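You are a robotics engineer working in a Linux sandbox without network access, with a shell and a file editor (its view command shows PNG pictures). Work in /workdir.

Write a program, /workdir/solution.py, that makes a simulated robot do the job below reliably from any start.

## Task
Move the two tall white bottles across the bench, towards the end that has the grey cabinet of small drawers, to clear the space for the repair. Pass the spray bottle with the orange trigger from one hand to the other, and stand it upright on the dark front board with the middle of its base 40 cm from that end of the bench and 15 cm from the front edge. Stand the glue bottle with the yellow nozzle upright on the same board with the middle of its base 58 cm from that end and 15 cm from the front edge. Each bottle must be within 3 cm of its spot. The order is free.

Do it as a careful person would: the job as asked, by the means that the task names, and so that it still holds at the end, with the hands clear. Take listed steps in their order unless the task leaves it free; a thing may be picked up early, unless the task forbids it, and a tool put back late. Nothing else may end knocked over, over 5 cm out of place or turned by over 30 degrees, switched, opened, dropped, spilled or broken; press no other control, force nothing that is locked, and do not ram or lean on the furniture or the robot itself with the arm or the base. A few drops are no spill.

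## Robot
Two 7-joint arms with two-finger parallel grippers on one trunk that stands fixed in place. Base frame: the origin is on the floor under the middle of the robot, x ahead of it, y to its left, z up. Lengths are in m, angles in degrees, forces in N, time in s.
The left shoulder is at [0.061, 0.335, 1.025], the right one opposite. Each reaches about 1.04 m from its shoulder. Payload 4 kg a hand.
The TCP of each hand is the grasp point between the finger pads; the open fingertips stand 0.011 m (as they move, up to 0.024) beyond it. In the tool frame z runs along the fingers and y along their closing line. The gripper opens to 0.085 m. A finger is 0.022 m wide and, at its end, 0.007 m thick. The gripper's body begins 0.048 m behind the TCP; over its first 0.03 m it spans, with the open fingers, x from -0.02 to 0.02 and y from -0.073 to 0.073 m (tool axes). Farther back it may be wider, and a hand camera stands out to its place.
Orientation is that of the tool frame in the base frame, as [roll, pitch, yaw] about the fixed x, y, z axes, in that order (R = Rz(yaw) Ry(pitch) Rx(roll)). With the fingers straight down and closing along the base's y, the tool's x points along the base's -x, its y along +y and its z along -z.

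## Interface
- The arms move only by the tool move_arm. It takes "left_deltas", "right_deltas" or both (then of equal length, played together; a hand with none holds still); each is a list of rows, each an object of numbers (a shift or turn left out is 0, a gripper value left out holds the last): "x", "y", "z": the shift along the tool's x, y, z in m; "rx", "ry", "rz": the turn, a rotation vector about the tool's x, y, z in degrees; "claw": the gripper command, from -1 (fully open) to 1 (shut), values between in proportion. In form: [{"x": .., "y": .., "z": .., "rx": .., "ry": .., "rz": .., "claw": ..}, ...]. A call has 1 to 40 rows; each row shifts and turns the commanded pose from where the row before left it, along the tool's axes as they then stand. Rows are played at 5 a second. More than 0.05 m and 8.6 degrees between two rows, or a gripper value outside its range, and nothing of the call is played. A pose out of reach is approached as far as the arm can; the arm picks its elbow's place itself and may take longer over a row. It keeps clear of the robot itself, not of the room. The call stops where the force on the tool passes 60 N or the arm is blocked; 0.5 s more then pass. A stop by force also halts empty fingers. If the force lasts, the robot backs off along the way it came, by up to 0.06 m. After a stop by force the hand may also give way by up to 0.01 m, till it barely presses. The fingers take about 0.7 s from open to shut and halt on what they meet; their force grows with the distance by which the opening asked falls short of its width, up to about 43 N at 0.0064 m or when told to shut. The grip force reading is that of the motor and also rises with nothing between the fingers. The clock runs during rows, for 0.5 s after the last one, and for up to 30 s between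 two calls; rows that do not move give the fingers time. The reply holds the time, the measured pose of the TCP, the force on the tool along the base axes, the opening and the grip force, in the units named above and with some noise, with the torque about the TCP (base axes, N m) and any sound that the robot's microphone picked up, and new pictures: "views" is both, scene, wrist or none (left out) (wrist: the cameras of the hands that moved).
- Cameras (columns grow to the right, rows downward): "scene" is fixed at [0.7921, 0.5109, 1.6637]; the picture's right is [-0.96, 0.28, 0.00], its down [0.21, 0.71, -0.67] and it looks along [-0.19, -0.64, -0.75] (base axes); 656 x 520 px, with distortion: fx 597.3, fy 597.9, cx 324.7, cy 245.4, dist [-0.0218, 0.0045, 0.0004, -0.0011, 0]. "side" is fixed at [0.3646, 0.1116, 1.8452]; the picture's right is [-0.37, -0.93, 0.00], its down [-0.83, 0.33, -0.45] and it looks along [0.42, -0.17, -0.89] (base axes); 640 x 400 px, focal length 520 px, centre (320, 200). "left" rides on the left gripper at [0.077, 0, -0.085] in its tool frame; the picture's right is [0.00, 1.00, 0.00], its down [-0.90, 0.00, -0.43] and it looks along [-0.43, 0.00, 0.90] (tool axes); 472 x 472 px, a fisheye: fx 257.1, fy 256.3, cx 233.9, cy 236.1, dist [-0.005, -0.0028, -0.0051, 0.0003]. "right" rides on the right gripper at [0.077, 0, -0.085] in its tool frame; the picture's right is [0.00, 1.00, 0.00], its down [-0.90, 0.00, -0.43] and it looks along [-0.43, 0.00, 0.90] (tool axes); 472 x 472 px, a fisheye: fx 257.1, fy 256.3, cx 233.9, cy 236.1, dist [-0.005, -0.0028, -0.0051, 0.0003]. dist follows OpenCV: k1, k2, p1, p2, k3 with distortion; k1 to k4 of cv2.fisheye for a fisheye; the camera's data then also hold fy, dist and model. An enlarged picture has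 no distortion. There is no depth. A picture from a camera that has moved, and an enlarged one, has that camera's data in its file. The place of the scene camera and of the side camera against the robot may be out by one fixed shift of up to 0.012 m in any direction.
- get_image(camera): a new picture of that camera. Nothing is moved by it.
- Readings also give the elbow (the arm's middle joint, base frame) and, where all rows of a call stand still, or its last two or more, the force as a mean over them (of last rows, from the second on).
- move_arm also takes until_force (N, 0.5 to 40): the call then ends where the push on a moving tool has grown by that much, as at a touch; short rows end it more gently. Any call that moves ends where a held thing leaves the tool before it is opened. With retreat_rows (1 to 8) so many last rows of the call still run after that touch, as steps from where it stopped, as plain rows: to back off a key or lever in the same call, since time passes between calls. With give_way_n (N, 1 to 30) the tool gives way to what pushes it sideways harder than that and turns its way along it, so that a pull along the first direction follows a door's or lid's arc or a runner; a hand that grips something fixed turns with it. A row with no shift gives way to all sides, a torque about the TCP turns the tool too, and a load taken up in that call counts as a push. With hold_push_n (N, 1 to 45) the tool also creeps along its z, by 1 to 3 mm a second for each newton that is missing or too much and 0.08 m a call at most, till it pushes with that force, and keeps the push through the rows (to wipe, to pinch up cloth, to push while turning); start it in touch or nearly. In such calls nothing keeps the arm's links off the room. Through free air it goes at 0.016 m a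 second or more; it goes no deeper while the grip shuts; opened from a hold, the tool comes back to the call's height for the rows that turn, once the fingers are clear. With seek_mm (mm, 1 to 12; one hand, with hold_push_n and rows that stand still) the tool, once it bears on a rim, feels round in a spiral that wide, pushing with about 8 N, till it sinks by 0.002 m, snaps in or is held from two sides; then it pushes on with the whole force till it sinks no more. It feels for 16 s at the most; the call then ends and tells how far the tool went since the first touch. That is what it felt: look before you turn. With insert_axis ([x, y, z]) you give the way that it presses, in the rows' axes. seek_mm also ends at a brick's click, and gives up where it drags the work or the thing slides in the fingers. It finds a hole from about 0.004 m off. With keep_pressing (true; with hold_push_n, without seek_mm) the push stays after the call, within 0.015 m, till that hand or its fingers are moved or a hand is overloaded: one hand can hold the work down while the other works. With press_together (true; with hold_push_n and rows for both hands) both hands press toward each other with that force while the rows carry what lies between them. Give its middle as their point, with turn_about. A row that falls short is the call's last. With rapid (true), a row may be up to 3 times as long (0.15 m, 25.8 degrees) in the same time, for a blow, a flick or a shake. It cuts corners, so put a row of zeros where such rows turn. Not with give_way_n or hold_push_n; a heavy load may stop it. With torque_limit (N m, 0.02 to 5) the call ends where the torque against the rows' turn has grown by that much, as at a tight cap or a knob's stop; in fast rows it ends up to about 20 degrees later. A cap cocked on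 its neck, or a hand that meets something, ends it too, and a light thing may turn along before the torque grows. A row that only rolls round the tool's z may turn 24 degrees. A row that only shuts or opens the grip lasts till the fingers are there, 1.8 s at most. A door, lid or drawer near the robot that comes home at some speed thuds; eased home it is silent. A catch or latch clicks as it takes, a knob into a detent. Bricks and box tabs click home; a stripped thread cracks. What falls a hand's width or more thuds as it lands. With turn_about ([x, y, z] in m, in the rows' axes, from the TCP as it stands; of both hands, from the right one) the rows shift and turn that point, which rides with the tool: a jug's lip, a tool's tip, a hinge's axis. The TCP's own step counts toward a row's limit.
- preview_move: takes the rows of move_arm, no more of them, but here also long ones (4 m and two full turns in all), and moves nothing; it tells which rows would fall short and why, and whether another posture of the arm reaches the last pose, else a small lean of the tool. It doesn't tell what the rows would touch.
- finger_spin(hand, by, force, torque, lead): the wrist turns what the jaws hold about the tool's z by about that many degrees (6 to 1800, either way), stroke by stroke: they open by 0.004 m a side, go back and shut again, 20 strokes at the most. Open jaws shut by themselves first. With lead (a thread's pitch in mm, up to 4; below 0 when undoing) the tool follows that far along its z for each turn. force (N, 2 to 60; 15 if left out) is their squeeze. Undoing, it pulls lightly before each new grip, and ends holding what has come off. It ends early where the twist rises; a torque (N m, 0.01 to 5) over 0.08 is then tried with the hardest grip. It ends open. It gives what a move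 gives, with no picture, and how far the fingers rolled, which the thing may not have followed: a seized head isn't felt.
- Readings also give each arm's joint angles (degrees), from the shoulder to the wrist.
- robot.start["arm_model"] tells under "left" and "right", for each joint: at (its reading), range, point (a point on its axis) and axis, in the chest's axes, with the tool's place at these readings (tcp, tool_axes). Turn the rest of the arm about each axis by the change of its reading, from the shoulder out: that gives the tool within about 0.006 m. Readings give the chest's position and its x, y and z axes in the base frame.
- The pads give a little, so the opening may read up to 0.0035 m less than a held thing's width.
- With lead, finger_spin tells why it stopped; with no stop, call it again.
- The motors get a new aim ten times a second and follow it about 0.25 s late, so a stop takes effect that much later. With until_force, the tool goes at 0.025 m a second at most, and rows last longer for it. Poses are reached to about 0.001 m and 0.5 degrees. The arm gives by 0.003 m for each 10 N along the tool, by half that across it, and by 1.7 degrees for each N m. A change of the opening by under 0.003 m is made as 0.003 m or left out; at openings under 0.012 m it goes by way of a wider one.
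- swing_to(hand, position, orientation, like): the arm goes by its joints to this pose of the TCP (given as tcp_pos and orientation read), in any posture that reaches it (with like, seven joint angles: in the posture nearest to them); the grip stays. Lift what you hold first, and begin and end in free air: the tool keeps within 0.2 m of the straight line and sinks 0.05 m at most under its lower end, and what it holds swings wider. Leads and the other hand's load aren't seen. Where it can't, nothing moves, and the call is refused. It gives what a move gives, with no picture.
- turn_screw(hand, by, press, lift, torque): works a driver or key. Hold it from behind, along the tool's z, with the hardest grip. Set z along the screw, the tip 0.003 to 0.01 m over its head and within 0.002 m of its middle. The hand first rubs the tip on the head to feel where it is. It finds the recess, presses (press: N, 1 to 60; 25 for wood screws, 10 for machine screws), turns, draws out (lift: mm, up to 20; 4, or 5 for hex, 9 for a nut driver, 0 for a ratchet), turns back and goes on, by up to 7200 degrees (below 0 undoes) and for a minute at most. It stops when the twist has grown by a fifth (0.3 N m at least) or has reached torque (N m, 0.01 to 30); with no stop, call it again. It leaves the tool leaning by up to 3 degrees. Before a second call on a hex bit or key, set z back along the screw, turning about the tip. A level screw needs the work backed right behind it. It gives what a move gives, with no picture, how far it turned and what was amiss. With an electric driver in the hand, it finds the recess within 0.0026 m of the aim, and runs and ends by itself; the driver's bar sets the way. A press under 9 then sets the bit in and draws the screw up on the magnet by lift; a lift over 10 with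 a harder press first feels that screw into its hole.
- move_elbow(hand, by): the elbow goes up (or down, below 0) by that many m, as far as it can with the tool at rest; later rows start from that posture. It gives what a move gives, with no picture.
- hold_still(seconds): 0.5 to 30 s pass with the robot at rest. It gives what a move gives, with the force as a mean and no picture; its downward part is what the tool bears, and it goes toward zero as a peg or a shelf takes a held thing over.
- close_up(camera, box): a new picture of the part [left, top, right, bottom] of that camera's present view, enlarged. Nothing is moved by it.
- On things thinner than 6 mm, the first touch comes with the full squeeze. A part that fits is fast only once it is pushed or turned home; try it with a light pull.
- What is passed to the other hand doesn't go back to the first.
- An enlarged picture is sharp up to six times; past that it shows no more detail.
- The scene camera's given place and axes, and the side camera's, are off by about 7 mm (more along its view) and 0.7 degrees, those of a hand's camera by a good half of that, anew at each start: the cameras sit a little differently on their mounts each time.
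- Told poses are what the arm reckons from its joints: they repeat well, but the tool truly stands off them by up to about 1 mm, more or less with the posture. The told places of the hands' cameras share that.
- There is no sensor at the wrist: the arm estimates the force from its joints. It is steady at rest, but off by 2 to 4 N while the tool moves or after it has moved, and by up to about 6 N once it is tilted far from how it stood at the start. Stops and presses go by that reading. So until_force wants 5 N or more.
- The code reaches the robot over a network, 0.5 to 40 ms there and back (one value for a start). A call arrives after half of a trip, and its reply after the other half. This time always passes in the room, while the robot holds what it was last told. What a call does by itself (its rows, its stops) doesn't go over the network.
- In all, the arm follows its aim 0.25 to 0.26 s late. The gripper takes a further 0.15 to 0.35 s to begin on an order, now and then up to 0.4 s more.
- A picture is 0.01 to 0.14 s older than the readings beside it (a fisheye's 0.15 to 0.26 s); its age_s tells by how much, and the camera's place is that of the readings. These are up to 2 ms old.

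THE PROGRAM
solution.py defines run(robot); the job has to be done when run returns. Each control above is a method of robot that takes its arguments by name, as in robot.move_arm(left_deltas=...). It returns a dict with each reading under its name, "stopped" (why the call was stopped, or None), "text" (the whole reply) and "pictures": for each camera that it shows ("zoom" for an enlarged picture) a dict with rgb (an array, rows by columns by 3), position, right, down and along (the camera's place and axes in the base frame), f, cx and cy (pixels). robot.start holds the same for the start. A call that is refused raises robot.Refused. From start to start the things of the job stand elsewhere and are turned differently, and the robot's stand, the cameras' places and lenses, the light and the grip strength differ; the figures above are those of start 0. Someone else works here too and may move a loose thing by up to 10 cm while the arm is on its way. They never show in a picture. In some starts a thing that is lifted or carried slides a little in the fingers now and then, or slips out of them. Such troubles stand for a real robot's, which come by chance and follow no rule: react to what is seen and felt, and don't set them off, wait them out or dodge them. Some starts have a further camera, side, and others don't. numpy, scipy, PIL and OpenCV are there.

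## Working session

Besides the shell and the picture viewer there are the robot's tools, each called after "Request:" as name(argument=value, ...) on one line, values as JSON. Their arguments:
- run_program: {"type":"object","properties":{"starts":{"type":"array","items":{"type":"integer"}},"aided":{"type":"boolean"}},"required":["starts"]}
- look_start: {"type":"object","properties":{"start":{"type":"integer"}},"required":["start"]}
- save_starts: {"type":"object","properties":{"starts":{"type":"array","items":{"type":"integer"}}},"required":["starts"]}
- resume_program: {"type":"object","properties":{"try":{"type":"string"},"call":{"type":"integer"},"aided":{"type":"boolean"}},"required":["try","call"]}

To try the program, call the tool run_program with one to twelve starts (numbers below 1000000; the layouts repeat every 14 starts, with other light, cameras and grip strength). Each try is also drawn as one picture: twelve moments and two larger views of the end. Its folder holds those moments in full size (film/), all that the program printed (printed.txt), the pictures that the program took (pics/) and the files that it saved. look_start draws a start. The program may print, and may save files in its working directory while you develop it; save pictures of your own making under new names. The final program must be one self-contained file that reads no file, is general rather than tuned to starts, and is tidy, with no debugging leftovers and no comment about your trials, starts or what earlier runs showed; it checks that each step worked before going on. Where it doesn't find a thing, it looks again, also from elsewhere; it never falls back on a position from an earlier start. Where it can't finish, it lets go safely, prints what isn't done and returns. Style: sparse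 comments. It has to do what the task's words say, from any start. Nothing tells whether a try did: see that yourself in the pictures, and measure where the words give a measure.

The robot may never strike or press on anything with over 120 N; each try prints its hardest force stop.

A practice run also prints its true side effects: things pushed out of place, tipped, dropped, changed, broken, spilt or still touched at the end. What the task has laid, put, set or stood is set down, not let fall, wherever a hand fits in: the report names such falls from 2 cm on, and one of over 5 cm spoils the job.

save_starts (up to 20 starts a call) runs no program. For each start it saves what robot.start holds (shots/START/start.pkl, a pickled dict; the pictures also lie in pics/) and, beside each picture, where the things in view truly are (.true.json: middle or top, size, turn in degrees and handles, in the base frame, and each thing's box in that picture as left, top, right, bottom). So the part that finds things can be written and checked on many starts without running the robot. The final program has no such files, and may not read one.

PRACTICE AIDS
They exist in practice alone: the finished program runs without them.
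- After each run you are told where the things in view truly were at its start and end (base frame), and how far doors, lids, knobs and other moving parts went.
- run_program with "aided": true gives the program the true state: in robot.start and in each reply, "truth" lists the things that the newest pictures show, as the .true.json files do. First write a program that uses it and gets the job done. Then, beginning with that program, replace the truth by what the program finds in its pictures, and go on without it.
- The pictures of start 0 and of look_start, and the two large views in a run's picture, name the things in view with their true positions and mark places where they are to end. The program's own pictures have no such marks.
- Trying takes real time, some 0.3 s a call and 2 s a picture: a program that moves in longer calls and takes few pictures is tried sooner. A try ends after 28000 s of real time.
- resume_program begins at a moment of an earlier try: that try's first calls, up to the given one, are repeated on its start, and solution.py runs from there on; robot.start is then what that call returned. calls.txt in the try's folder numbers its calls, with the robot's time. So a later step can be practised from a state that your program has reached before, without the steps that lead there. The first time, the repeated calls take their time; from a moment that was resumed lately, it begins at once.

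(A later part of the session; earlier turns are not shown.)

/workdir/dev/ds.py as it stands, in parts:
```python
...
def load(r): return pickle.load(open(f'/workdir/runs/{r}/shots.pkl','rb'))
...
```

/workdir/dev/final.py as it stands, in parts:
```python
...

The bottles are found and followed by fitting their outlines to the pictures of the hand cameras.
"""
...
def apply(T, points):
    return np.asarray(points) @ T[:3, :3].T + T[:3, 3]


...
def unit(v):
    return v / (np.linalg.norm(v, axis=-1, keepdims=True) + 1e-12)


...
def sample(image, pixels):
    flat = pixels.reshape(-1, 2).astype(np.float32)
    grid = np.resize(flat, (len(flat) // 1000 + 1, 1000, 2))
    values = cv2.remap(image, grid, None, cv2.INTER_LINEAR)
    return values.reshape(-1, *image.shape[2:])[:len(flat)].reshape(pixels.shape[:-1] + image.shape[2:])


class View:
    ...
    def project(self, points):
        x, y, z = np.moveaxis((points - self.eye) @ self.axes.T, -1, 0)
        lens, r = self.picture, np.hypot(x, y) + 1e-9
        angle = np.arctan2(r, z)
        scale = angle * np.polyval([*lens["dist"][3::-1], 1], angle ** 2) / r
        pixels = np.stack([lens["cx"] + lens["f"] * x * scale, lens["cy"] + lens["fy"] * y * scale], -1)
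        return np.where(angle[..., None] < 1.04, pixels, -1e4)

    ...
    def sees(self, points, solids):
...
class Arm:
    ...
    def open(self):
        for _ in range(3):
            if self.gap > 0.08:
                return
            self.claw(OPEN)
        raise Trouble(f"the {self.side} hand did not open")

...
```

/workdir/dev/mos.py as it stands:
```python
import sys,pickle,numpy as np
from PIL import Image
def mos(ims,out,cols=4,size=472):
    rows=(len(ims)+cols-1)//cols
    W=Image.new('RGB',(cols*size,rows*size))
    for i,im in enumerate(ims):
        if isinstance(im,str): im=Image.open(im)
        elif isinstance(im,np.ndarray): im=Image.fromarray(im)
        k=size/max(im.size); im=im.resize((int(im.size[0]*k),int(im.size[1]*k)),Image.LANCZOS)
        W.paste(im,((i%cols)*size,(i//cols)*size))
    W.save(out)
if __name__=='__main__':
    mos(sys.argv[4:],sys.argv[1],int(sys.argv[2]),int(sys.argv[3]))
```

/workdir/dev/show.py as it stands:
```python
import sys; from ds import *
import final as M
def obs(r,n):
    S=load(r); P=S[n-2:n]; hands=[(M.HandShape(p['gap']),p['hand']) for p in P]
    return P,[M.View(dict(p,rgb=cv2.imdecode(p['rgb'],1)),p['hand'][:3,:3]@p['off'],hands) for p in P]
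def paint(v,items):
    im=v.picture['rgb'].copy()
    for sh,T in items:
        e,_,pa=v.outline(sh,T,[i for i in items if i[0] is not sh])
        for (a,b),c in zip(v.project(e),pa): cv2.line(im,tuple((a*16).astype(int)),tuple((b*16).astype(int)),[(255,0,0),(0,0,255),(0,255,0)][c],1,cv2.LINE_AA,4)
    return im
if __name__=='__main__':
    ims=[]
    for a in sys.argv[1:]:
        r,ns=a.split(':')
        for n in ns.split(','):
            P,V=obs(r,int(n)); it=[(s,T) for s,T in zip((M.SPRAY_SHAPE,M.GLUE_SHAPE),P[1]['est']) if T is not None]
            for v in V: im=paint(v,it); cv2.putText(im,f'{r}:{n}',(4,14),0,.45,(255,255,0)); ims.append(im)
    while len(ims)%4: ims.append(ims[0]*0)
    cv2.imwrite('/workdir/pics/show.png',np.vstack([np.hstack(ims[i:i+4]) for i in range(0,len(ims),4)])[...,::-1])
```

View /workdir/pics/show.png

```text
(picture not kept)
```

```bash
cd /workdir/dev && cat > t_hsv.py <<'E'
from show import *
for r,n in [('014_start39',42),('014_start39',56),('014_start29',48),('014_start36',50),('014_start33',48)]:
    P,V=obs(r,n); v=V[0]; T=P[1]['est'][0]; sh=M.SPRAY_SHAPE
    hsv=cv2.cvtColor(v.rgb,cv2.COLOR_RGB2HSV)
    pts=M.apply(T,sh.centres); ar=sh.areas@T[:3,:3].T; size=np.maximum((M.unit(v.eye-pts)*ar).sum(1),0)
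    ok=(size>0); ok[ok]=v.sees((pts+.001*M.unit(ar))[ok],[(sh,T)])
    for pa in (0,1):
        m=ok&(sh.paints==pa); w=size[m]/size[m].sum(); idx=np.random.choice(m.sum(),2000,p=w)
        s=M.sample(hsv,v.project(pts[m][idx])); print(r,n,pa,*np.percentile(s,[10,25,50,75],axis=0).T)
    v=V[1]; hsv=cv2.cvtColor(v.rgb,cv2.COLOR_RGB2HSV)
    g=M.apply(P[1]['bench'],np.mgrid[0.02:0.22:0.01,-1:-.1:.01,0:1].reshape(3,-1).T); g=g[v.sees(g,[(sh,T)])]
    print('   board',*np.percentile(M.sample(hsv,v.project(g)),[10,50,90],axis=0).T)
E
python t_hsv.py; cd ..; for s in 30 38 40; do echo == $s; tac runs/013_start$s/log.txt | grep -v "spra seen" | sed -n '1,/set_down glue/p;' | tac | cut -c1-150;  grep -B2 "set_down glue" runs/013_start$s/log.txt | tail -2; done
```

```text
014_start39 42 0 [26.82 34.23 37.5  48.  ] [0.05 0.07 0.09 0.13] [0.1  0.21 0.3  0.47]
014_start39 42 1 [27.27 29.21 30.4  31.42] [0.1  0.32 0.8  0.93] [0.22 0.27 0.37 0.45]
   board [30.34 32.65 36.81] [0.33 0.4  0.45] [0.11 0.15 0.19]
014_start39 56 0 [30.72 33.42 37.48 39.15] [0.05 0.06 0.1  0.16] [0.18 0.22 0.32 0.51]
014_start39 56 1 [24.3  26.37 29.74 30.29] [0.37 0.6  0.88 0.92] [0.2  0.24 0.35 0.46]
   board [30.41 33.15 39.95] [0.26 0.38 0.43] [0.14 0.19 0.23]
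014_start29 48 0 [28.61 32.53 36.27 42.99] [0.05 0.06 0.1  0.16] [0.13 0.23 0.35 0.56]
014_start29 48 1 [25.25 27.49 30.72 31.8 ] [0.29 0.63 0.89 0.93] [0.24 0.3  0.43 0.57]
   board [28.25 30.91 33.75] [0.39 0.44 0.48] [0.11 0.15 0.18]
014_start36 50 0 [ 37.89  62.74  90.   129.95] [0.03 0.03 0.04 0.09] [0.19 0.28 0.46 0.66]
014_start36 50 1 [27.94 28.55 32.82 33.93] [0.48 0.7  0.87 0.9 ] [0.24 0.31 0.46 0.65]
   board [26.99 29.95 32.21] [0.42 0.46 0.51] [0.12 0.17 0.21]
014_start33 48 0 [30.97 38.83 59.99 75.  ] [0.03 0.03 0.06 0.11] [0.16 0.26 0.4  0.6 ]
014_start33 48 1 [29.5  31.55 32.38 33.25] [0.49 0.84 0.92 0.94] [0.37 0.42 0.52 0.59]
   board [28.23 32.29 36.46] [0.38 0.44 0.51] [0.09 0.14 0.18]
== 30
>> set_down glue bottle 
145.5 L move_ [0.79  0.093 0.925] -30 20 F [2.5, 1.5, -4.0] gap 0.0423 40.5 [  18   50   12   99 -149   44  154] 
147.8 L move_ [0.79  0.093 0.916] -30 20 F [1.7, 2.7, 3.2] gap 0.0423 40.7 [  18   51   12   99 -150   46  155] 
148.9 L hold_ [0.79  0.093 0.916] -30 20 F [3.7, 2.6, 2.6] gap 0.042 40.3 [  18   51   12   99 -150   46  155] 
150.0 L hold_ [0.79  0.093 0.916] -30 20 F [3.8, 2.6, 2.6] gap 0.042 40.7 [  18   51   12   99 -150   46  155] 
151.1 L hold_ [0.79  0.093 0.916] -30 20 F [3.7, 2.6, 2.5] gap 0.042 40.7 [  18   51   12   99 -150   46  155] 
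      OBS74 glue seen left [0.75] [0.79  0.095 0.851] yaw -30 tilt 1.9 rel [ 0.    -0.001  0.001] 0.5s
153.8 L move_ [0.79  0.092 0.916] -30 20 F [2.6, 2.6, -1.1] gap 0.0851 0.1 [  18   51   12   99 -150   46  155] 
155.0 L move_ [0.79  0.093 0.907] -30 20 F [1.4, 2.2, -0.8] gap 0.0851 0.0 [  19   52   12   99 -150   47  155] 
156.1 L hold_ [0.79  0.093 0.908] -30 20 F [1.7, 2.8, -0.6] gap 0.0851 0.0 [  19   52   12   99 -150   47  155] 
158.3 L move_ [0.692 0.15  0.949] -30 20 F [1.1, 1.8, 0.0] gap 0.0851 0.1 [  19   41   19  120 -146   58  157] 
      OBS76 glue seen - [0.86] [0.793 0.092 0.85 ] yaw -40 tilt 0.0 0.4s
>> survey
162.2 L move_ [0.56  0.42  1.169] -45 22 F [1.5, 1.1, 0.3] gap 0.0851 0.1 [-22  20  30  98 -76  90 117] 
      OBS78 glue seen - [0.72] [0.793 0.092 0.85 ] yaw -40 tilt 0.0 0.5s
Done: the spray bottle stands on its spot.
Done: the glue bottle stands on its spot.
      OBS72 glue seen left [0.72] [0.789 0.096 0.874] yaw -30 tilt 1.8 rel [ 0.    -0.002  0.002] 0.5s
>> set_down glue bottle 
== 38
>> set_down glue bottle 
153.2 L move_ [0.793 0.04  0.924] -30 19 F [2.1, 2.6, -0.5] gap 0.0506 31.9 [  30   53   22   96 -154   45  148] 
155.8 L move_ [0.793 0.04  0.916] -30 19 F [2.4, 3.8, 6.4] gap 0.0506 31.4 [  30   54   22   96 -155   46  149] 
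156.9 L hold_ [0.793 0.04  0.916] -30 19 F [2.3, 3.7, 6.4] gap 0.0506 31.1 [  30   54   22   96 -155   46  149] 
158.0 L hold_ [0.793 0.04  0.916] -30 19 F [2.4, 3.8, 6.3] gap 0.0506 31.5 [  30   54   22   96 -155   46  149] 
159.1 L hold_ [0.793 0.04  0.916] -30 19 F [2.3, 3.8, 6.3] gap 0.0506 31.7 [  30   54   22   96 -155   46  149] 
      OBS78 glue seen left [0.62, 0.62] [0.792 0.046 0.852] yaw 151 tilt 3.6 rel [ 0.    -0.003 -0.001] 1.4s
162.7 L move_ [0.793 0.04  0.916] -30 19 F [1.8, 2.9, 1.7] gap 0.0851 0.1 [  30   54   22   96 -155   46  149] 
163.8 L move_ [0.793 0.04  0.907] -30 19 F [1.9, 3.6, 1.6] gap 0.0851 0.1 [  31   55   23   96 -156   47  149] 
164.9 L hold_ [0.793 0.04  0.907] -30 19 F [1.9, 3.6, 1.5] gap 0.0851 0.0 [  31   55   23   96 -156   47  149] 
166.1 L hold_ [0.793 0.04  0.907] -30 19 F [1.9, 3.6, 1.5] gap 0.0851 0.1 [  31   55   23   96 -156   47  149] 
167.2 L hold_ [0.793 0.04  0.907] -30 19 F [1.9, 3.6, 1.6] gap 0.0851 0.0 [  31   55   23   96 -156   47  149] 
169.3 L move_ [0.694 0.098 0.946] -30 19 F [2.7, 2.7, 2.1] gap 0.0851 0.1 [  30   43   25  119 -153   58  154] 
      OBS80 glue seen - [0.78] [0.796 0.038 0.85 ] yaw 121 tilt 0.0 0.4s
>> survey
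173.7 L move_ [0.559 0.419 1.17 ] -45 22 F [1.5, 2.1, 2.2] gap 0.0851 0.0 [-16  21  39  98 -78  93 118] 
      OBS82 glue seen - [0.75] [0.796 0.038 0.85 ] yaw 121 tilt 0.0 0.5s
Done: the spray bottle stands on its spot.
Done: the glue bottle stands on its spot.
      OBS76 glue seen left [0.59, 0.59] [0.792 0.049 0.876] yaw 151 tilt 4.1 rel [ 0.001 -0.003 -0.001] 1.3s
>> set_down glue bottle 
== 40
>> set_down glue bottle 
174.0 R move_ [0.739 0.152 0.93 ] 35 20 F [-1.3, -1.6, 1.0] gap 0.0403 14.7 [  54   57   32   87 -164   32  142] 
176.0 R move_ [0.739 0.152 0.929] 35 20 F [-1.5, -1.7, 1.9] gap 0.0397 22.9 [  54   57   32   87 -164   32  141] stopped in row 7 (right hand): the fo
      OBS88 glue seen right [0.8] [0.737 0.151 0.85 ] yaw 35 tilt 3.7 rel [-0.015 -0.001 -0.002] 0.5s
178.1 R move_ [0.739 0.152 0.929] 35 20 F [-1.0, -1.1, 0.4] gap 0.0853 0.1 [  54   57   32   87 -164   32  142] 
179.2 R move_ [0.739 0.152 0.928] 35 20 F [-1.2, -2.5, 4.2] gap 0.0853 0.0 [  54   57   32   87 -164   32  141] 
181.6 R move_ [0.646 0.088 0.966] 35 20 F [0.8, -1.3, -0.2] gap 0.0853 0.1 [  63   46   40  111 -164   43  143] 
      OBS90 glue seen - [0.83] [0.731 0.146 0.85 ] yaw 36 tilt 0.0 0.5s
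>> survey
187.8 R move_ [ 0.561 -0.459  1.201] 28 22 F [0.3, -0.3, -0.9] gap 0.0853 0.1 [  1  14  59 104 -82  82 110] 
      OBS92 glue seen - [0.82] [0.731 0.146 0.85 ] yaw 36 tilt 0.0 0.5s
Done: the spray bottle stands on its spot.
Done: the glue bottle stands on its spot.
      OBS86 glue seen right [0.76] [0.743 0.153 0.872] yaw 35 tilt 0.6 rel [-0.002 -0.     0.004] 0.5s
>> set_down glue bottle 
```

```bash
cd /workdir && head -32 runs/013_start35/log.txt | cut -c1-170; grep -c . runs/013_start35/log.txt; grep -E " ([3-9]|[1-9][0-9])\.[0-9]s$" runs/013_start35/log.txt | tail -14 | cut -c1-150; cd dev; python show.py 013_start35:4,8
```

```text
>> find_bench
1.1 L move_ [0.365 0.095 1.22 ] 0 90 F [-0.4, 2.0, -1.1] gap 0.0853 0.0 [ 40  11   4  62  -1 107 143] 
2.5 R move_ [ 0.282 -0.598  1.24 ] -90 90 F [-0.1, 0.0, 1.2] gap 0.0853 0.0 [ -50    7    0   63    0  110 -129] 
9.0 L swing [0.6  0.55 1.22] 0 70 F [0.4, -0.1, -1.6] gap 0.0853 0.2 [-22  27  12  42 -16  94  28] 
18.3 R swing [ 0.6   -0.451  1.24 ] 10 65 F [1.1, -0.5, 3.4] gap 0.0853 0.1 [-31  20 -21  53  -3  85  23] 
BENCH [0.596 0.632 0.85 ] -0.25 None [array([-3.7, -4.2,  3.5]), array([-1.3,  3.8,  5.3])]
>> survey
22.4 L move_ [0.56 0.42 1.17] -45 22 F [0.5, -3.3, -0.3] gap 0.0853 0.0 [-48  19  -4  97 -69  79 114] 
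25.2 R move_ [ 0.561 -0.46   1.2  ] 28 22 F [1.5, -0.3, 1.3] gap 0.0853 0.1 [-77  13 -37 102 -67  60 104] 
      OBS4 spra seen - [0.38, 0.19, 0.23, 0.22, 0.05, 0.19] [ 0.785 -0.455  0.85 ] yaw -93 tilt 0.0 12.3s
      OBS4 glue seen - [0.5, 0.0, 0.0, 0.0, 0.01, 0.0] [ 0.765 -0.173  0.85 ] yaw 94 tilt 0.0 12.3s
>> pick_up spray bottle   
>> close_on right spray bottle  140
40.4 R move_ [ 0.681 -0.566  1.034] 47 -4 F [1.3, 0.8, 1.9] gap 0.0853 0.1 [-64  69 -36  66 -63  76 125] 
      OBS6 spra seen - [0.42, 0.42, 0.2, 0.42, 0.14, 0.14, 0.32] [ 0.784 -0.456  0.85 ] yaw -90 tilt 0.0 11.1s
      OBS6 glue seen - [0.34] [ 0.765 -0.173  0.85 ] yaw 94 tilt 0.0 11.1s
53.2 R move_ [ 0.736 -0.516  1.039] 50 -4 F [-0.2, 0.7, 0.2] gap 0.0853 0.0 [-56  71 -37  60 -63  74 122] 
      OBS8 spra seen - [0.5, 0.5, 0.5, 0.38, 0.15, 0.09, 0.03] [ 0.786 -0.454  0.85 ] yaw -89 tilt 0.0 14.3s
      OBS8 glue seen - [0.45, 0.44, 0.45, 0.02, 0.2, 0.0, 0.0] [ 0.765 -0.173  0.85 ] yaw 94 tilt 0.0 14.3s
69.3 R move_ [ 0.784 -0.456  1.044] 51 -4 F [2.3, 1.0, 0.8] gap 0.0853 0.2 [-49  71 -38  58 -65  69 121] 
      OBS10 spra seen - [0.59, 0.59, 0.59, 0.63, 0.04, 0.48, 0.06] [ 0.786 -0.454  0.85 ] yaw -89 tilt 0.0 15.8s
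      OBS10 glue seen - [0.51, 0.51, 0.51, 0.0, 0.0, 0.0, 0.0] [ 0.765 -0.173  0.85 ] yaw 94 tilt 0.0 15.8s
86.5 R move_ [ 0.784 -0.457  1.044] 51 -4 F [2.8, -0.4, 1.1] gap 0.0296 35.1 [-49  71 -38  58 -65  69 121] 
87.8 R move_ [ 0.784 -0.457  1.069] 51 -4 F [1.7, 1.1, -5.6] gap 0.0296 34.9 [-50  69 -39  58 -65  69 119] 
      OBS12 spra seen right [0.53, 0.53] [ 0.789 -0.456  0.876] yaw -90 tilt 1.3 rel [0.001 0.    0.001] 5.6s
      OBS12 glue seen - [0.53, 0.53, 0.53, 0.01, 0.0, 0.0, 0.0] [ 0.765 -0.173  0.85 ] yaw 94 tilt 0.0 5.6s
>> carry spray bottle 
95.9 R move_ [ 0.731 -0.456  1.068] 51 -4 F [3.3, -0.7, -7.5] gap 0.0296 34.8 [-56  65 -40  70 -65  68 125] 
      OBS14 spra seen right [0.55, 0.55] [ 0.736 -0.456  0.875] yaw -90 tilt 1.3 rel [0.001 0.    0.001] 5.9s
      OBS14 glue seen - [0.46, 0.46, 0.06, 0.46, 0.0, 0.0, 0.0] [ 0.765 -0.173  0.85 ] yaw 94 tilt 0.0 5.9s
104.0 R move_ [ 0.676 -0.456  1.068] 51 -3 F [1.4, -0.1, -5.9] gap 0.0296 35.4 [-62  62 -41  81 -66  68 131] 
      OBS16 spra seen right [0.62] [ 0.682 -0.457  0.876] yaw -91 tilt 1.7 rel [0.001 0.001 0.001] 0.8s
154
      OBS58 spra seen - [0.58, 0.58, 0.58, 0.03, 0.18, 0.04, 0.15] [0.744 0.233 0.85 ] yaw -53 tilt 0.0 14.6s
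      OBS58 glue seen - [0.49, 0.49, 0.04, 0.0, 0.52, 0.0, 0.0] [ 0.767 -0.179  0.85 ] yaw 87 tilt 0.0 14.6s
      OBS60 spra seen - [0.6, 0.6, 0.6, 0.6, 0.06, 0.06, 0.07] [0.744 0.233 0.85 ] yaw -53 tilt 0.0 10.3s
      OBS60 glue seen - [0.63] [ 0.764 -0.175  0.85 ] yaw 94 tilt 0.0 10.3s
      OBS62 spra seen - [0.62, 0.62, 0.62, 0.62, 0.1, 0.16, 0.18] [0.744 0.233 0.85 ] yaw -53 tilt 0.0 14.4s
      OBS62 glue seen - [0.61, 0.61, 0.61, 0.0, 0.0, 0.61, 0.0] [ 0.764 -0.175  0.85 ] yaw 94 tilt 0.0 14.4s
      OBS64 spra seen - [0.77] [0.744 0.233 0.85 ] yaw -53 tilt 0.0 4.1s
      OBS64 glue seen - [0.56, 0.56, 0.0, 0.02, 0.56, 0.56, 0.02] [ 0.764 -0.175  0.85 ] yaw 94 tilt 0.0 4.1s
      OBS68 spra seen - [0.6, 0.6, 0.6, 0.1, 0.08, 0.31, 0.6] [0.744 0.233 0.85 ] yaw -53 tilt 0.0 11.8s
      OBS68 glue seen right [0.47, 0.47] [ 0.763 -0.117  0.875] yaw 72 tilt 1.6 rel [0.001 0.002 0.005] 11.8s
      OBS78 spra seen - [0.69] [0.744 0.233 0.85 ] yaw -53 tilt 0.0 3.3s
      OBS78 glue seen - [0.59, 0.6, 0.0, 0.0, 0.6, 0.0, 0.17] [0.739 0.053 0.85 ] yaw -134 tilt 0.0 3.3s
      OBS80 spra seen - [0.6, 0.6, 0.6, 0.06, 0.11, 0.12, 0.05] [0.744 0.233 0.85 ] yaw -53 tilt 0.0 13.6s
      OBS80 glue seen - [0.58, 0.58, 0.0, 0.0, 0.02, 0.0, 0.57] [0.739 0.053 0.85 ] yaw -134 tilt 0.0 13.6s
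```

View /workdir/pics/show.png

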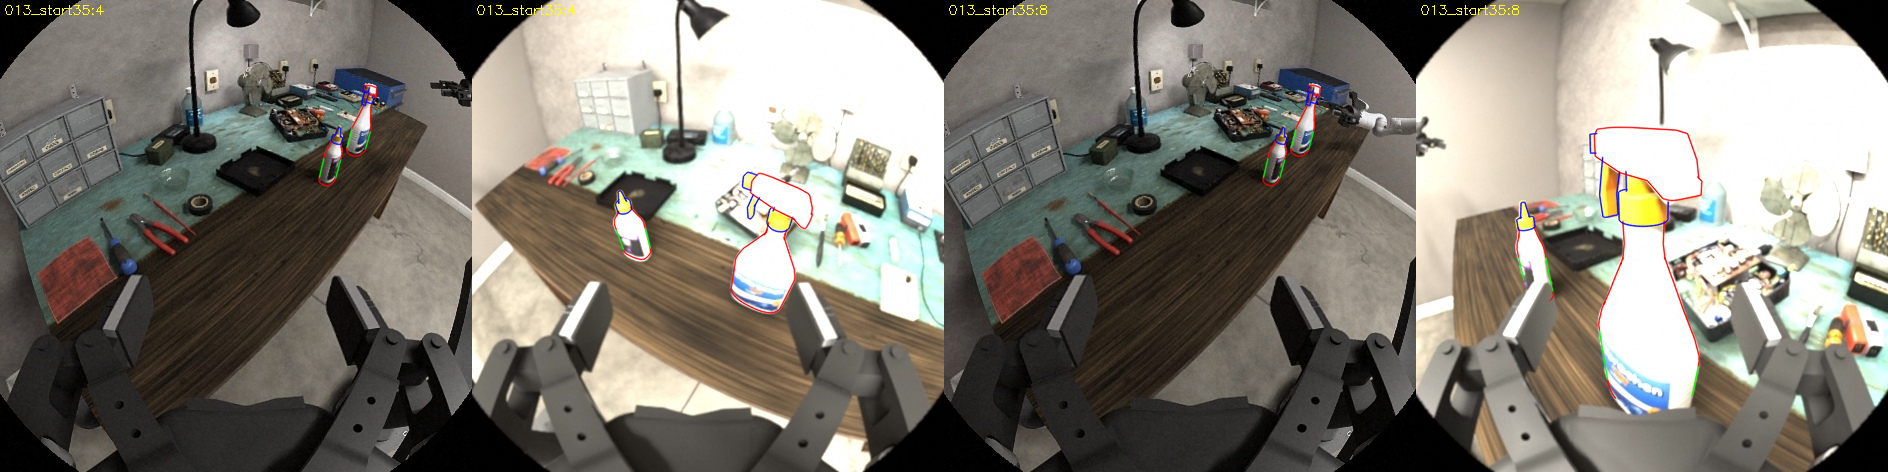

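Request:
save_starts(starts=[200,201,202,203,204,205,206,207,208,209,210,211,212,213,214,215,216,217,218,219])

```text
shots/200: start.pkl, pics/000_scene.true.json, pics/000_right.true.json, pics/000_left.true.json, pics/000_side.true.json
shots/201: start.pkl, pics/000_scene.true.json, pics/000_right.true.json, pics/000_left.true.json, pics/000_side.true.json
shots/202: start.pkl, pics/000_scene.true.json, pics/000_right.true.json, pics/000_left.true.json, pics/000_side.true.json
shots/203: start.pkl, pics/000_scene.true.json, pics/000_right.true.json, pics/000_left.true.json, pics/000_side.true.json
shots/204: start.pkl, pics/000_scene.true.json, pics/000_right.true.json, pics/000_left.true.json, pics/000_side.true.json
shots/205: start.pkl, pics/000_scene.true.json, pics/000_right.true.json, pics/000_left.true.json, pics/000_side.true.json
shots/206: start.pkl, pics/000_scene.true.json, pics/000_right.true.json, pics/000_left.true.json, pics/000_side.true.json
shots/207: start.pkl, pics/000_scene.true.json, pics/000_right.true.json, pics/000_left.true.json, pics/000_side.true.json
shots/208: start.pkl, pics/000_scene.true.json, pics/000_right.true.json, pics/000_left.true.json, pics/000_side.true.json
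shots/209: start.pkl, pics/000_scene.true.json, pics/000_right.true.json, pics/000_left.true.json, pics/000_side.true.json
shots/210: start.pkl, pics/000_scene.true.json, pics/000_right.true.json, pics/000_left.true.json, pics/000_side.true.json
shots/211: start.pkl, pics/000_scene.true.json, pics/000_right.true.json, pics/000_left.true.json, pics/000_side.true.json
shots/212: start.pkl, pics/000_scene.true.json, pics/000_right.true.json, pics/000_left.true.json, pics/000_side.true.json
shots/213: start.pkl, pics/000_scene.true.json, pics/000_right.true.json, pics/000_left.true.json, pics/000_side.true.json
shots/214: start.pkl, pics/000_scene.true.json, pics/000_right.true.json, pics/000_left.true.json, pics/000_side.true.json
shots/215: start.pkl, pics/000_scene.true.json, pics/000_right.true.json, pics/000_left.true.json, pics/000_side.true.json
shots/216: start.pkl, pics/000_scene.true.json, pics/000_right.true.json, pics/000_left.true.json, pics/000_side.true.json
shots/217: start.pkl, pics/000_scene.true.json, pics/000_right.true.json, pics/000_left.true.json, pics/000_side.true.json
shots/218: start.pkl, pics/000_scene.true.json, pics/000_right.true.json, pics/000_left.true.json, pics/000_side.true.json
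shots/219: start.pkl, pics/000_scene.true.json, pics/000_right.true.json, pics/000_left.true.json, pics/000_side.true.json
```

Request:
save_starts(starts=[220,221,222,223,224,225,226,227,228,229,230,231,232,233,234,235,236,237,238,239])

```text
shots/220: start.pkl, pics/000_scene.true.json, pics/000_right.true.json, pics/000_left.true.json, pics/000_side.true.json
shots/221: start.pkl, pics/000_scene.true.json, pics/000_right.true.json, pics/000_left.true.json, pics/000_side.true.json
shots/222: start.pkl, pics/000_scene.true.json, pics/000_right.true.json, pics/000_left.true.json, pics/000_side.true.json
shots/223: start.pkl, pics/000_scene.true.json, pics/000_right.true.json, pics/000_left.true.json, pics/000_side.true.json
shots/224: start.pkl, pics/000_scene.true.json, pics/000_right.true.json, pics/000_left.true.json, pics/000_side.true.json
shots/225: start.pkl, pics/000_scene.true.json, pics/000_right.true.json, pics/000_left.true.json, pics/000_side.true.json
shots/226: start.pkl, pics/000_scene.true.json, pics/000_right.true.json, pics/000_left.true.json, pics/000_side.true.json
shots/227: start.pkl, pics/000_scene.true.json, pics/000_right.true.json, pics/000_left.true.json, pics/000_side.true.json
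shots/228: start.pkl, pics/000_scene.true.json, pics/000_right.true.json, pics/000_left.true.json, pics/000_side.true.json
shots/229: start.pkl, pics/000_scene.true.json, pics/000_right.true.json, pics/000_left.true.json, pics/000_side.true.json
shots/230: start.pkl, pics/000_scene.true.json, pics/000_right.true.json, pics/000_left.true.json, pics/000_side.true.json
shots/231: start.pkl, pics/000_scene.true.json, pics/000_right.true.json, pics/000_left.true.json, pics/000_side.true.json
shots/232: start.pkl, pics/000_scene.true.json, pics/000_right.true.json, pics/000_left.true.json, pics/000_side.true.json
shots/233: start.pkl, pics/000_scene.true.json, pics/000_right.true.json, pics/000_left.true.json, pics/000_side.true.json
shots/234: start.pkl, pics/000_scene.true.json, pics/000_right.true.json, pics/000_left.true.json, pics/000_side.true.json
shots/235: start.pkl, pics/000_scene.true.json, pics/000_right.true.json, pics/000_left.true.json, pics/000_side.true.json
shots/236: start.pkl, pics/000_scene.true.json, pics/000_right.true.json, pics/000_left.true.json, pics/000_side.true.json
shots/237: start.pkl, pics/000_scene.true.json, pics/000_right.true.json, pics/000_left.true.json, pics/000_side.true.json
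shots/238: start.pkl, pics/000_scene.true.json, pics/000_right.true.json, pics/000_left.true.json, pics/000_side.true.json
shots/239: start.pkl, pics/000_scene.true.json, pics/000_right.true.json, pics/000_left.true.json, pics/000_side.true.json
```

Request:
save_starts(starts=[240,241,242,243,244,245,246,247,248,249,250,251,252,253,254,255,256,257,258,259])

```text
shots/240: start.pkl, pics/000_scene.true.json, pics/000_right.true.json, pics/000_left.true.json, pics/000_side.true.json
shots/241: start.pkl, pics/000_scene.true.json, pics/000_right.true.json, pics/000_left.true.json, pics/000_side.true.json
shots/242: start.pkl, pics/000_scene.true.json, pics/000_right.true.json, pics/000_left.true.json, pics/000_side.true.json
shots/243: start.pkl, pics/000_scene.true.json, pics/000_right.true.json, pics/000_left.true.json, pics/000_side.true.json
shots/244: start.pkl, pics/000_scene.true.json, pics/000_right.true.json, pics/000_left.true.json, pics/000_side.true.json
shots/245: start.pkl, pics/000_scene.true.json, pics/000_right.true.json, pics/000_left.true.json, pics/000_side.true.json
shots/246: start.pkl, pics/000_scene.true.json, pics/000_right.true.json, pics/000_left.true.json, pics/000_side.true.json
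shots/247: start.pkl, pics/000_scene.true.json, pics/000_right.true.json, pics/000_left.true.json, pics/000_side.true.json
shots/248: start.pkl, pics/000_scene.true.json, pics/000_right.true.json, pics/000_left.true.json, pics/000_side.true.json
shots/249: start.pkl, pics/000_scene.true.json, pics/000_right.true.json, pics/000_left.true.json, pics/000_side.true.json
shots/250: start.pkl, pics/000_scene.true.json, pics/000_right.true.json, pics/000_left.true.json, pics/000_side.true.json
shots/251: start.pkl, pics/000_scene.true.json, pics/000_right.true.json, pics/000_left.true.json, pics/000_side.true.json
shots/252: start.pkl, pics/000_scene.true.json, pics/000_right.true.json, pics/000_left.true.json, pics/000_side.true.json
shots/253: start.pkl, pics/000_scene.true.json, pics/000_right.true.json, pics/000_left.true.json, pics/000_side.true.json
shots/254: start.pkl, pics/000_scene.true.json, pics/000_right.true.json, pics/000_left.true.json, pics/000_side.true.json
shots/255: start.pkl, pics/000_scene.true.json, pics/000_right.true.json, pics/000_left.true.json, pics/000_side.true.json
shots/256: start.pkl, pics/000_scene.true.json, pics/000_right.true.json, pics/000_left.true.json, pics/000_side.true.json
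shots/257: start.pkl, pics/000_scene.true.json, pics/000_right.true.json, pics/000_left.true.json, pics/000_side.true.json
shots/258: start.pkl, pics/000_scene.true.json, pics/000_right.true.json, pics/000_left.true.json, pics/000_side.true.json
shots/259: start.pkl, pics/000_scene.true.json, pics/000_right.true.json, pics/000_left.true.json, pics/000_side.true.json
```

```bash
cd /workdir/dev && cat > t_expo.py <<'E'
from ds import *
L=[]
for d in glob.glob('/workdir/shots/*/start.pkl'):
    s=int(d.split('/')[-2]); S=pickle.load(open(d,'rb'))
    for c in ('left','right'):
        im=S['pictures'][c]['rgb']; g=im[390:440,200:270].reshape(-1,3).astype(float)
        hp=im[390:440,200:270,1].astype(float); hp=(hp-cv2.GaussianBlur(hp,(0,0),2)).std()
        L.append((g.mean(),s,c,g.mean(0),hp,im,(im.min(2)>250).mean()))
L.sort(key=lambda t:t[0])
print([ (round(t[0]),t[1],t[2][0]) for t in L[:8]], [(round(t[0]),t[1],t[2][0],round(t[6],2)) for t in L[-12:]], np.percentile([t[0] for t in L],[5,25,50,75,95]))
cast=sorted(L,key=lambda t:t[3][0]/t[3][2]); print([(t[1],t[2][0],round(t[3][0]/t[3][2],2)) for t in cast[:4]+cast[-4:]])
noise=sorted(L,key=lambda t:t[4]/t[0]); print([(t[1],t[2][0],round(t[4],1)) for t in noise[-4:]])
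for r in sorted(glob.glob('/workdir/runs/013*')):
    S=load(r.split('/')[-1]); print(r[-2:],[round(cv2.imdecode(p['rgb'],1)[390:440,200:270].mean()) for p in S[:2]],end='; ')
sel=L[:6]+L[-6:]+cast[:2]+cast[-2:]+noise[-2:]
ims=[]
for t in sel:
    im=cv2.resize(t[5],(300,300),interpolation=cv2.INTER_AREA); cv2.putText(im,f'{t[1]}{t[2][0]}',(2,14),0,.5,(255,255,0)); ims.append(im)
cv2.imwrite('/workdir/pics/expo.png',np.vstack([np.hstack(ims[i:i+6]) for i in range(0,18,6)])[...,::-1])
E
python t_expo.py
```

```text
[(19, 200, 'l'), (20, 17, 'l'), (20, 244, 'l'), (21, 203, 'l'), (22, 18, 'l'), (22, 2, 'r'), (22, 226, 'l'), (22, 233, 'l')] [(68, 225, 'r', np.float64(0.0)), (69, 246, 'l', np.float64(0.0)), (69, 257, 'r', np.float64(0.0)), (70, 19, 'r', np.float64(0.0)), (71, 10, 'r', np.float64(0.0)), (71, 12, 'r', np.float64(0.0)), (74, 218, 'r', np.float64(0.0)), (75, 3, 'r', np.float64(0.0)), (80, 8, 'l', np.float64(0.0)), (83, 234, 'r', np.float64(0.0)), (89, 10, 'l', np.float64(0.0)), (116, 212, 'r', np.float64(0.0))] [22.36 29.3  41.4  51.24 69.56]
[(243, 'l', np.float64(0.57)), (202, 'r', np.float64(0.87)), (236, 'l', np.float64(0.88)), (252, 'l', np.float64(0.89)), (17, 'l', np.float64(1.3)), (248, 'r', np.float64(1.42)), (0, 'r', np.float64(1.45)), (224, 'r', np.float64(1.71))]
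[(0, 'r', np.float64(7.2)), (206, 'r', np.float64(15.8)), (254, 'r', np.float64(12.8)), (211, 'r', np.float64(13.2))]
28 [56, 22]; 29 [15, 60]; 30 [8, 19]; 31 [32, 25]; 33 [54, 81]; 34 [14, 26]; 35 [43, 133]; 36 [39, 56]; 37 [59, 54]; 38 [60, 105]; 39 [8, 30]; 40 [101, 80]; 
```

View /workdir/pics/expo.png

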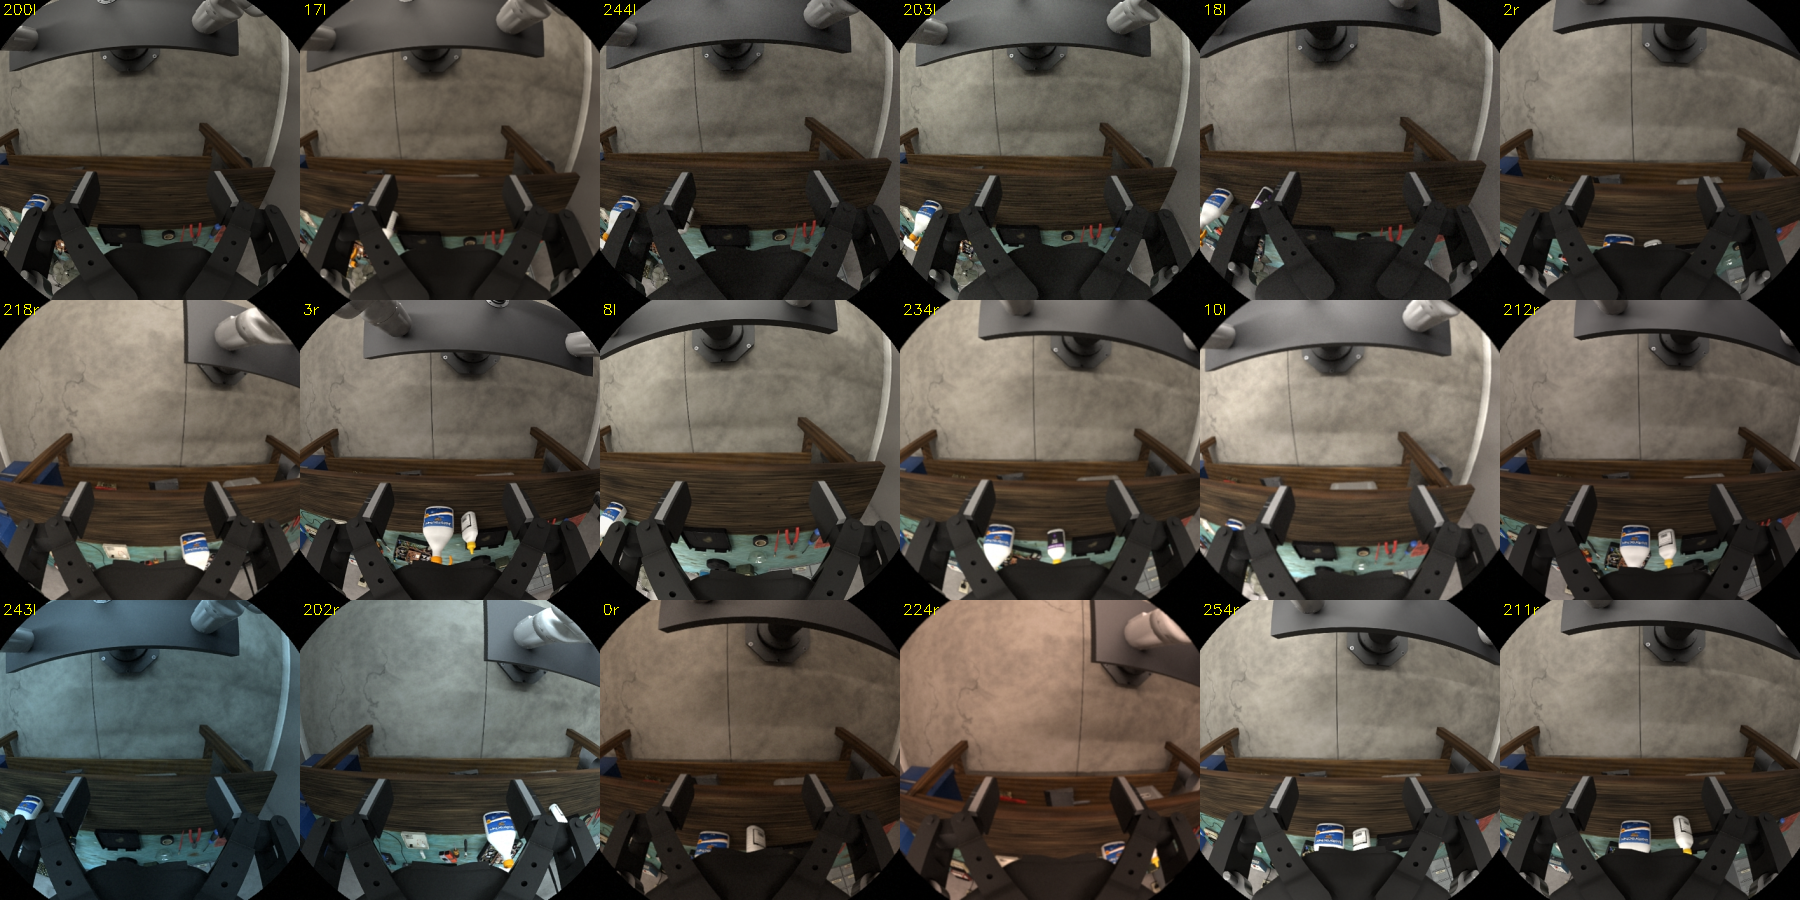

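```bash
cd /workdir/dev && cat > t_expo2.py <<'E'
from ds import *
L=[]
for d in glob.glob('/workdir/shots/*/start.pkl'):
    s=int(d.split('/')[-2]); S=pickle.load(open(d,'rb'))
    for c in ('left','right'):
        im=S['pictures'][c]['rgb']; b=cv2.GaussianBlur(im.astype(np.float32),(0,0),2); m=np.percentile(b.reshape(-1,3),80,axis=0)
        g=im[...,1].astype(np.float32); nz=np.median(abs(g-cv2.medianBlur(g,3))[120:220,150:320]); nz=(g-cv2.GaussianBlur(g,(0,0),1))[120:220,150:320].std()
        g1=cv2.GaussianBlur(g,(0,0),.7); g2=cv2.GaussianBlur(g,(0,0),3); sh=np.percentile(np.hypot(*np.gradient(g1))[250:420,80:400],99)/np.percentile(np.hypot(*np.gradient(g2))[250:420,80:400],99)
        L.append((f'{s}{c[0]}',m,nz,sh))
print('typ',np.median([t[1] for t in L],0))
for nm,k in [('lum',lambda t:t[1].mean()),('r/b',lambda t:t[1][0]/t[1][2]),('g',lambda t:t[1][1]/np.sqrt(t[1][0]*t[1][2])),('noise',lambda t:t[2]),('sharp',lambda t:t[3])]:
    L.sort(key=k); print(nm,' '.join(f'{t[0]}:{k(t):.2f}' for t in L[:5]),'|',f'{k(L[len(L)//2]):.2f}','|',' '.join(f'{t[0]}:{k(t):.2f}' for t in L[-5:]))
for r in sorted(glob.glob('/workdir/runs/013*')):
    S=load(r.split('/')[-1]); print(r[-2:],[np.percentile(cv2.imdecode(p['rgb'],1).reshape(-1,3),80,axis=0) for p in S[:4]])
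E
python t_expo2.py; ls /workdir/runs/013_start35/pics | head -5
```

```text
typ [121.6  117.59 107.49]
lum 0r:89.60 200l:89.78 244l:94.32 17l:94.40 237l:94.68 | 115.53 | 8r:145.87 10l:148.26 7r:150.88 246r:155.53 5r:155.60
r/b 243l:0.71 202r:0.94 1r:1.02 5l:1.02 227r:1.03 | 1.14 | 247r:1.26 1l:1.27 214r:1.27 0r:1.35 224r:1.46
g 224r:0.98 12l:1.00 234l:1.00 212r:1.00 2l:1.00 | 1.02 | 238l:1.04 252l:1.05 202r:1.06 243r:1.07 243l:1.10
noise 207l:0.68 252l:0.74 13l:0.78 241l:0.81 5l:0.81 | 1.76 | 244l:2.83 202r:2.90 236l:2.91 210r:3.15 5r:3.40
sharp 15r:1.82 16l:1.97 201r:1.99 235r:2.00 241l:2.06 | 2.58 | 242r:3.05 222l:3.05 208l:3.05 203l:3.08 244r:3.24
28 [array([121., 112., 100.]), array([130., 143., 133.]), array([127., 119., 110.]), array([122., 130., 124.])]
29 [array([120., 114., 105.]), array([112., 113., 101.]), array([120., 116., 109.]), array([128., 128., 117.])]
30 [array([96., 89., 80.]), array([127., 131., 118.]), array([105.,  99.,  92.]), array([113., 114., 106.])]
31 [array([109., 107.,  99.]), array([106., 112., 103.]), array([133., 134., 128.]), array([110., 114., 106.])]
33 [array([112., 110., 101.]), array([122. , 124.4, 112. ]), array([122., 122., 116.]), array([116., 116., 106.])]
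34 [array([109., 105.,  96.]), array([115., 125., 117.]), array([127., 123., 116.]), array([120., 120., 115.])]
35 [array([108., 103.,  95.]), array([254., 254., 251.]), array([128., 124., 118.]), array([254., 254., 253.])]
36 [array([123., 125., 116.]), array([123., 122., 109.]), array([139., 142., 136.]), array([131., 125., 115.])]
37 [array([123., 110.,  98.]), array([135., 142., 131.]), array([132., 121., 111.]), array([132., 134., 127.])]
38 [array([137., 129., 117.]), array([125., 137., 128.]), array([153., 146., 136.]), array([133., 142., 136.])]
39 [array([85., 84., 77.]), array([117., 128., 117.]), array([112., 109., 104.]), array([130., 131., 122.])]
40 [array([123., 121., 112.]), array([121., 122., 111.]), array([145., 143., 136.]), array([102., 101.,  94.])]
000_left.json
000_left.png
000_right.json
000_right.png
000_scene.json
```

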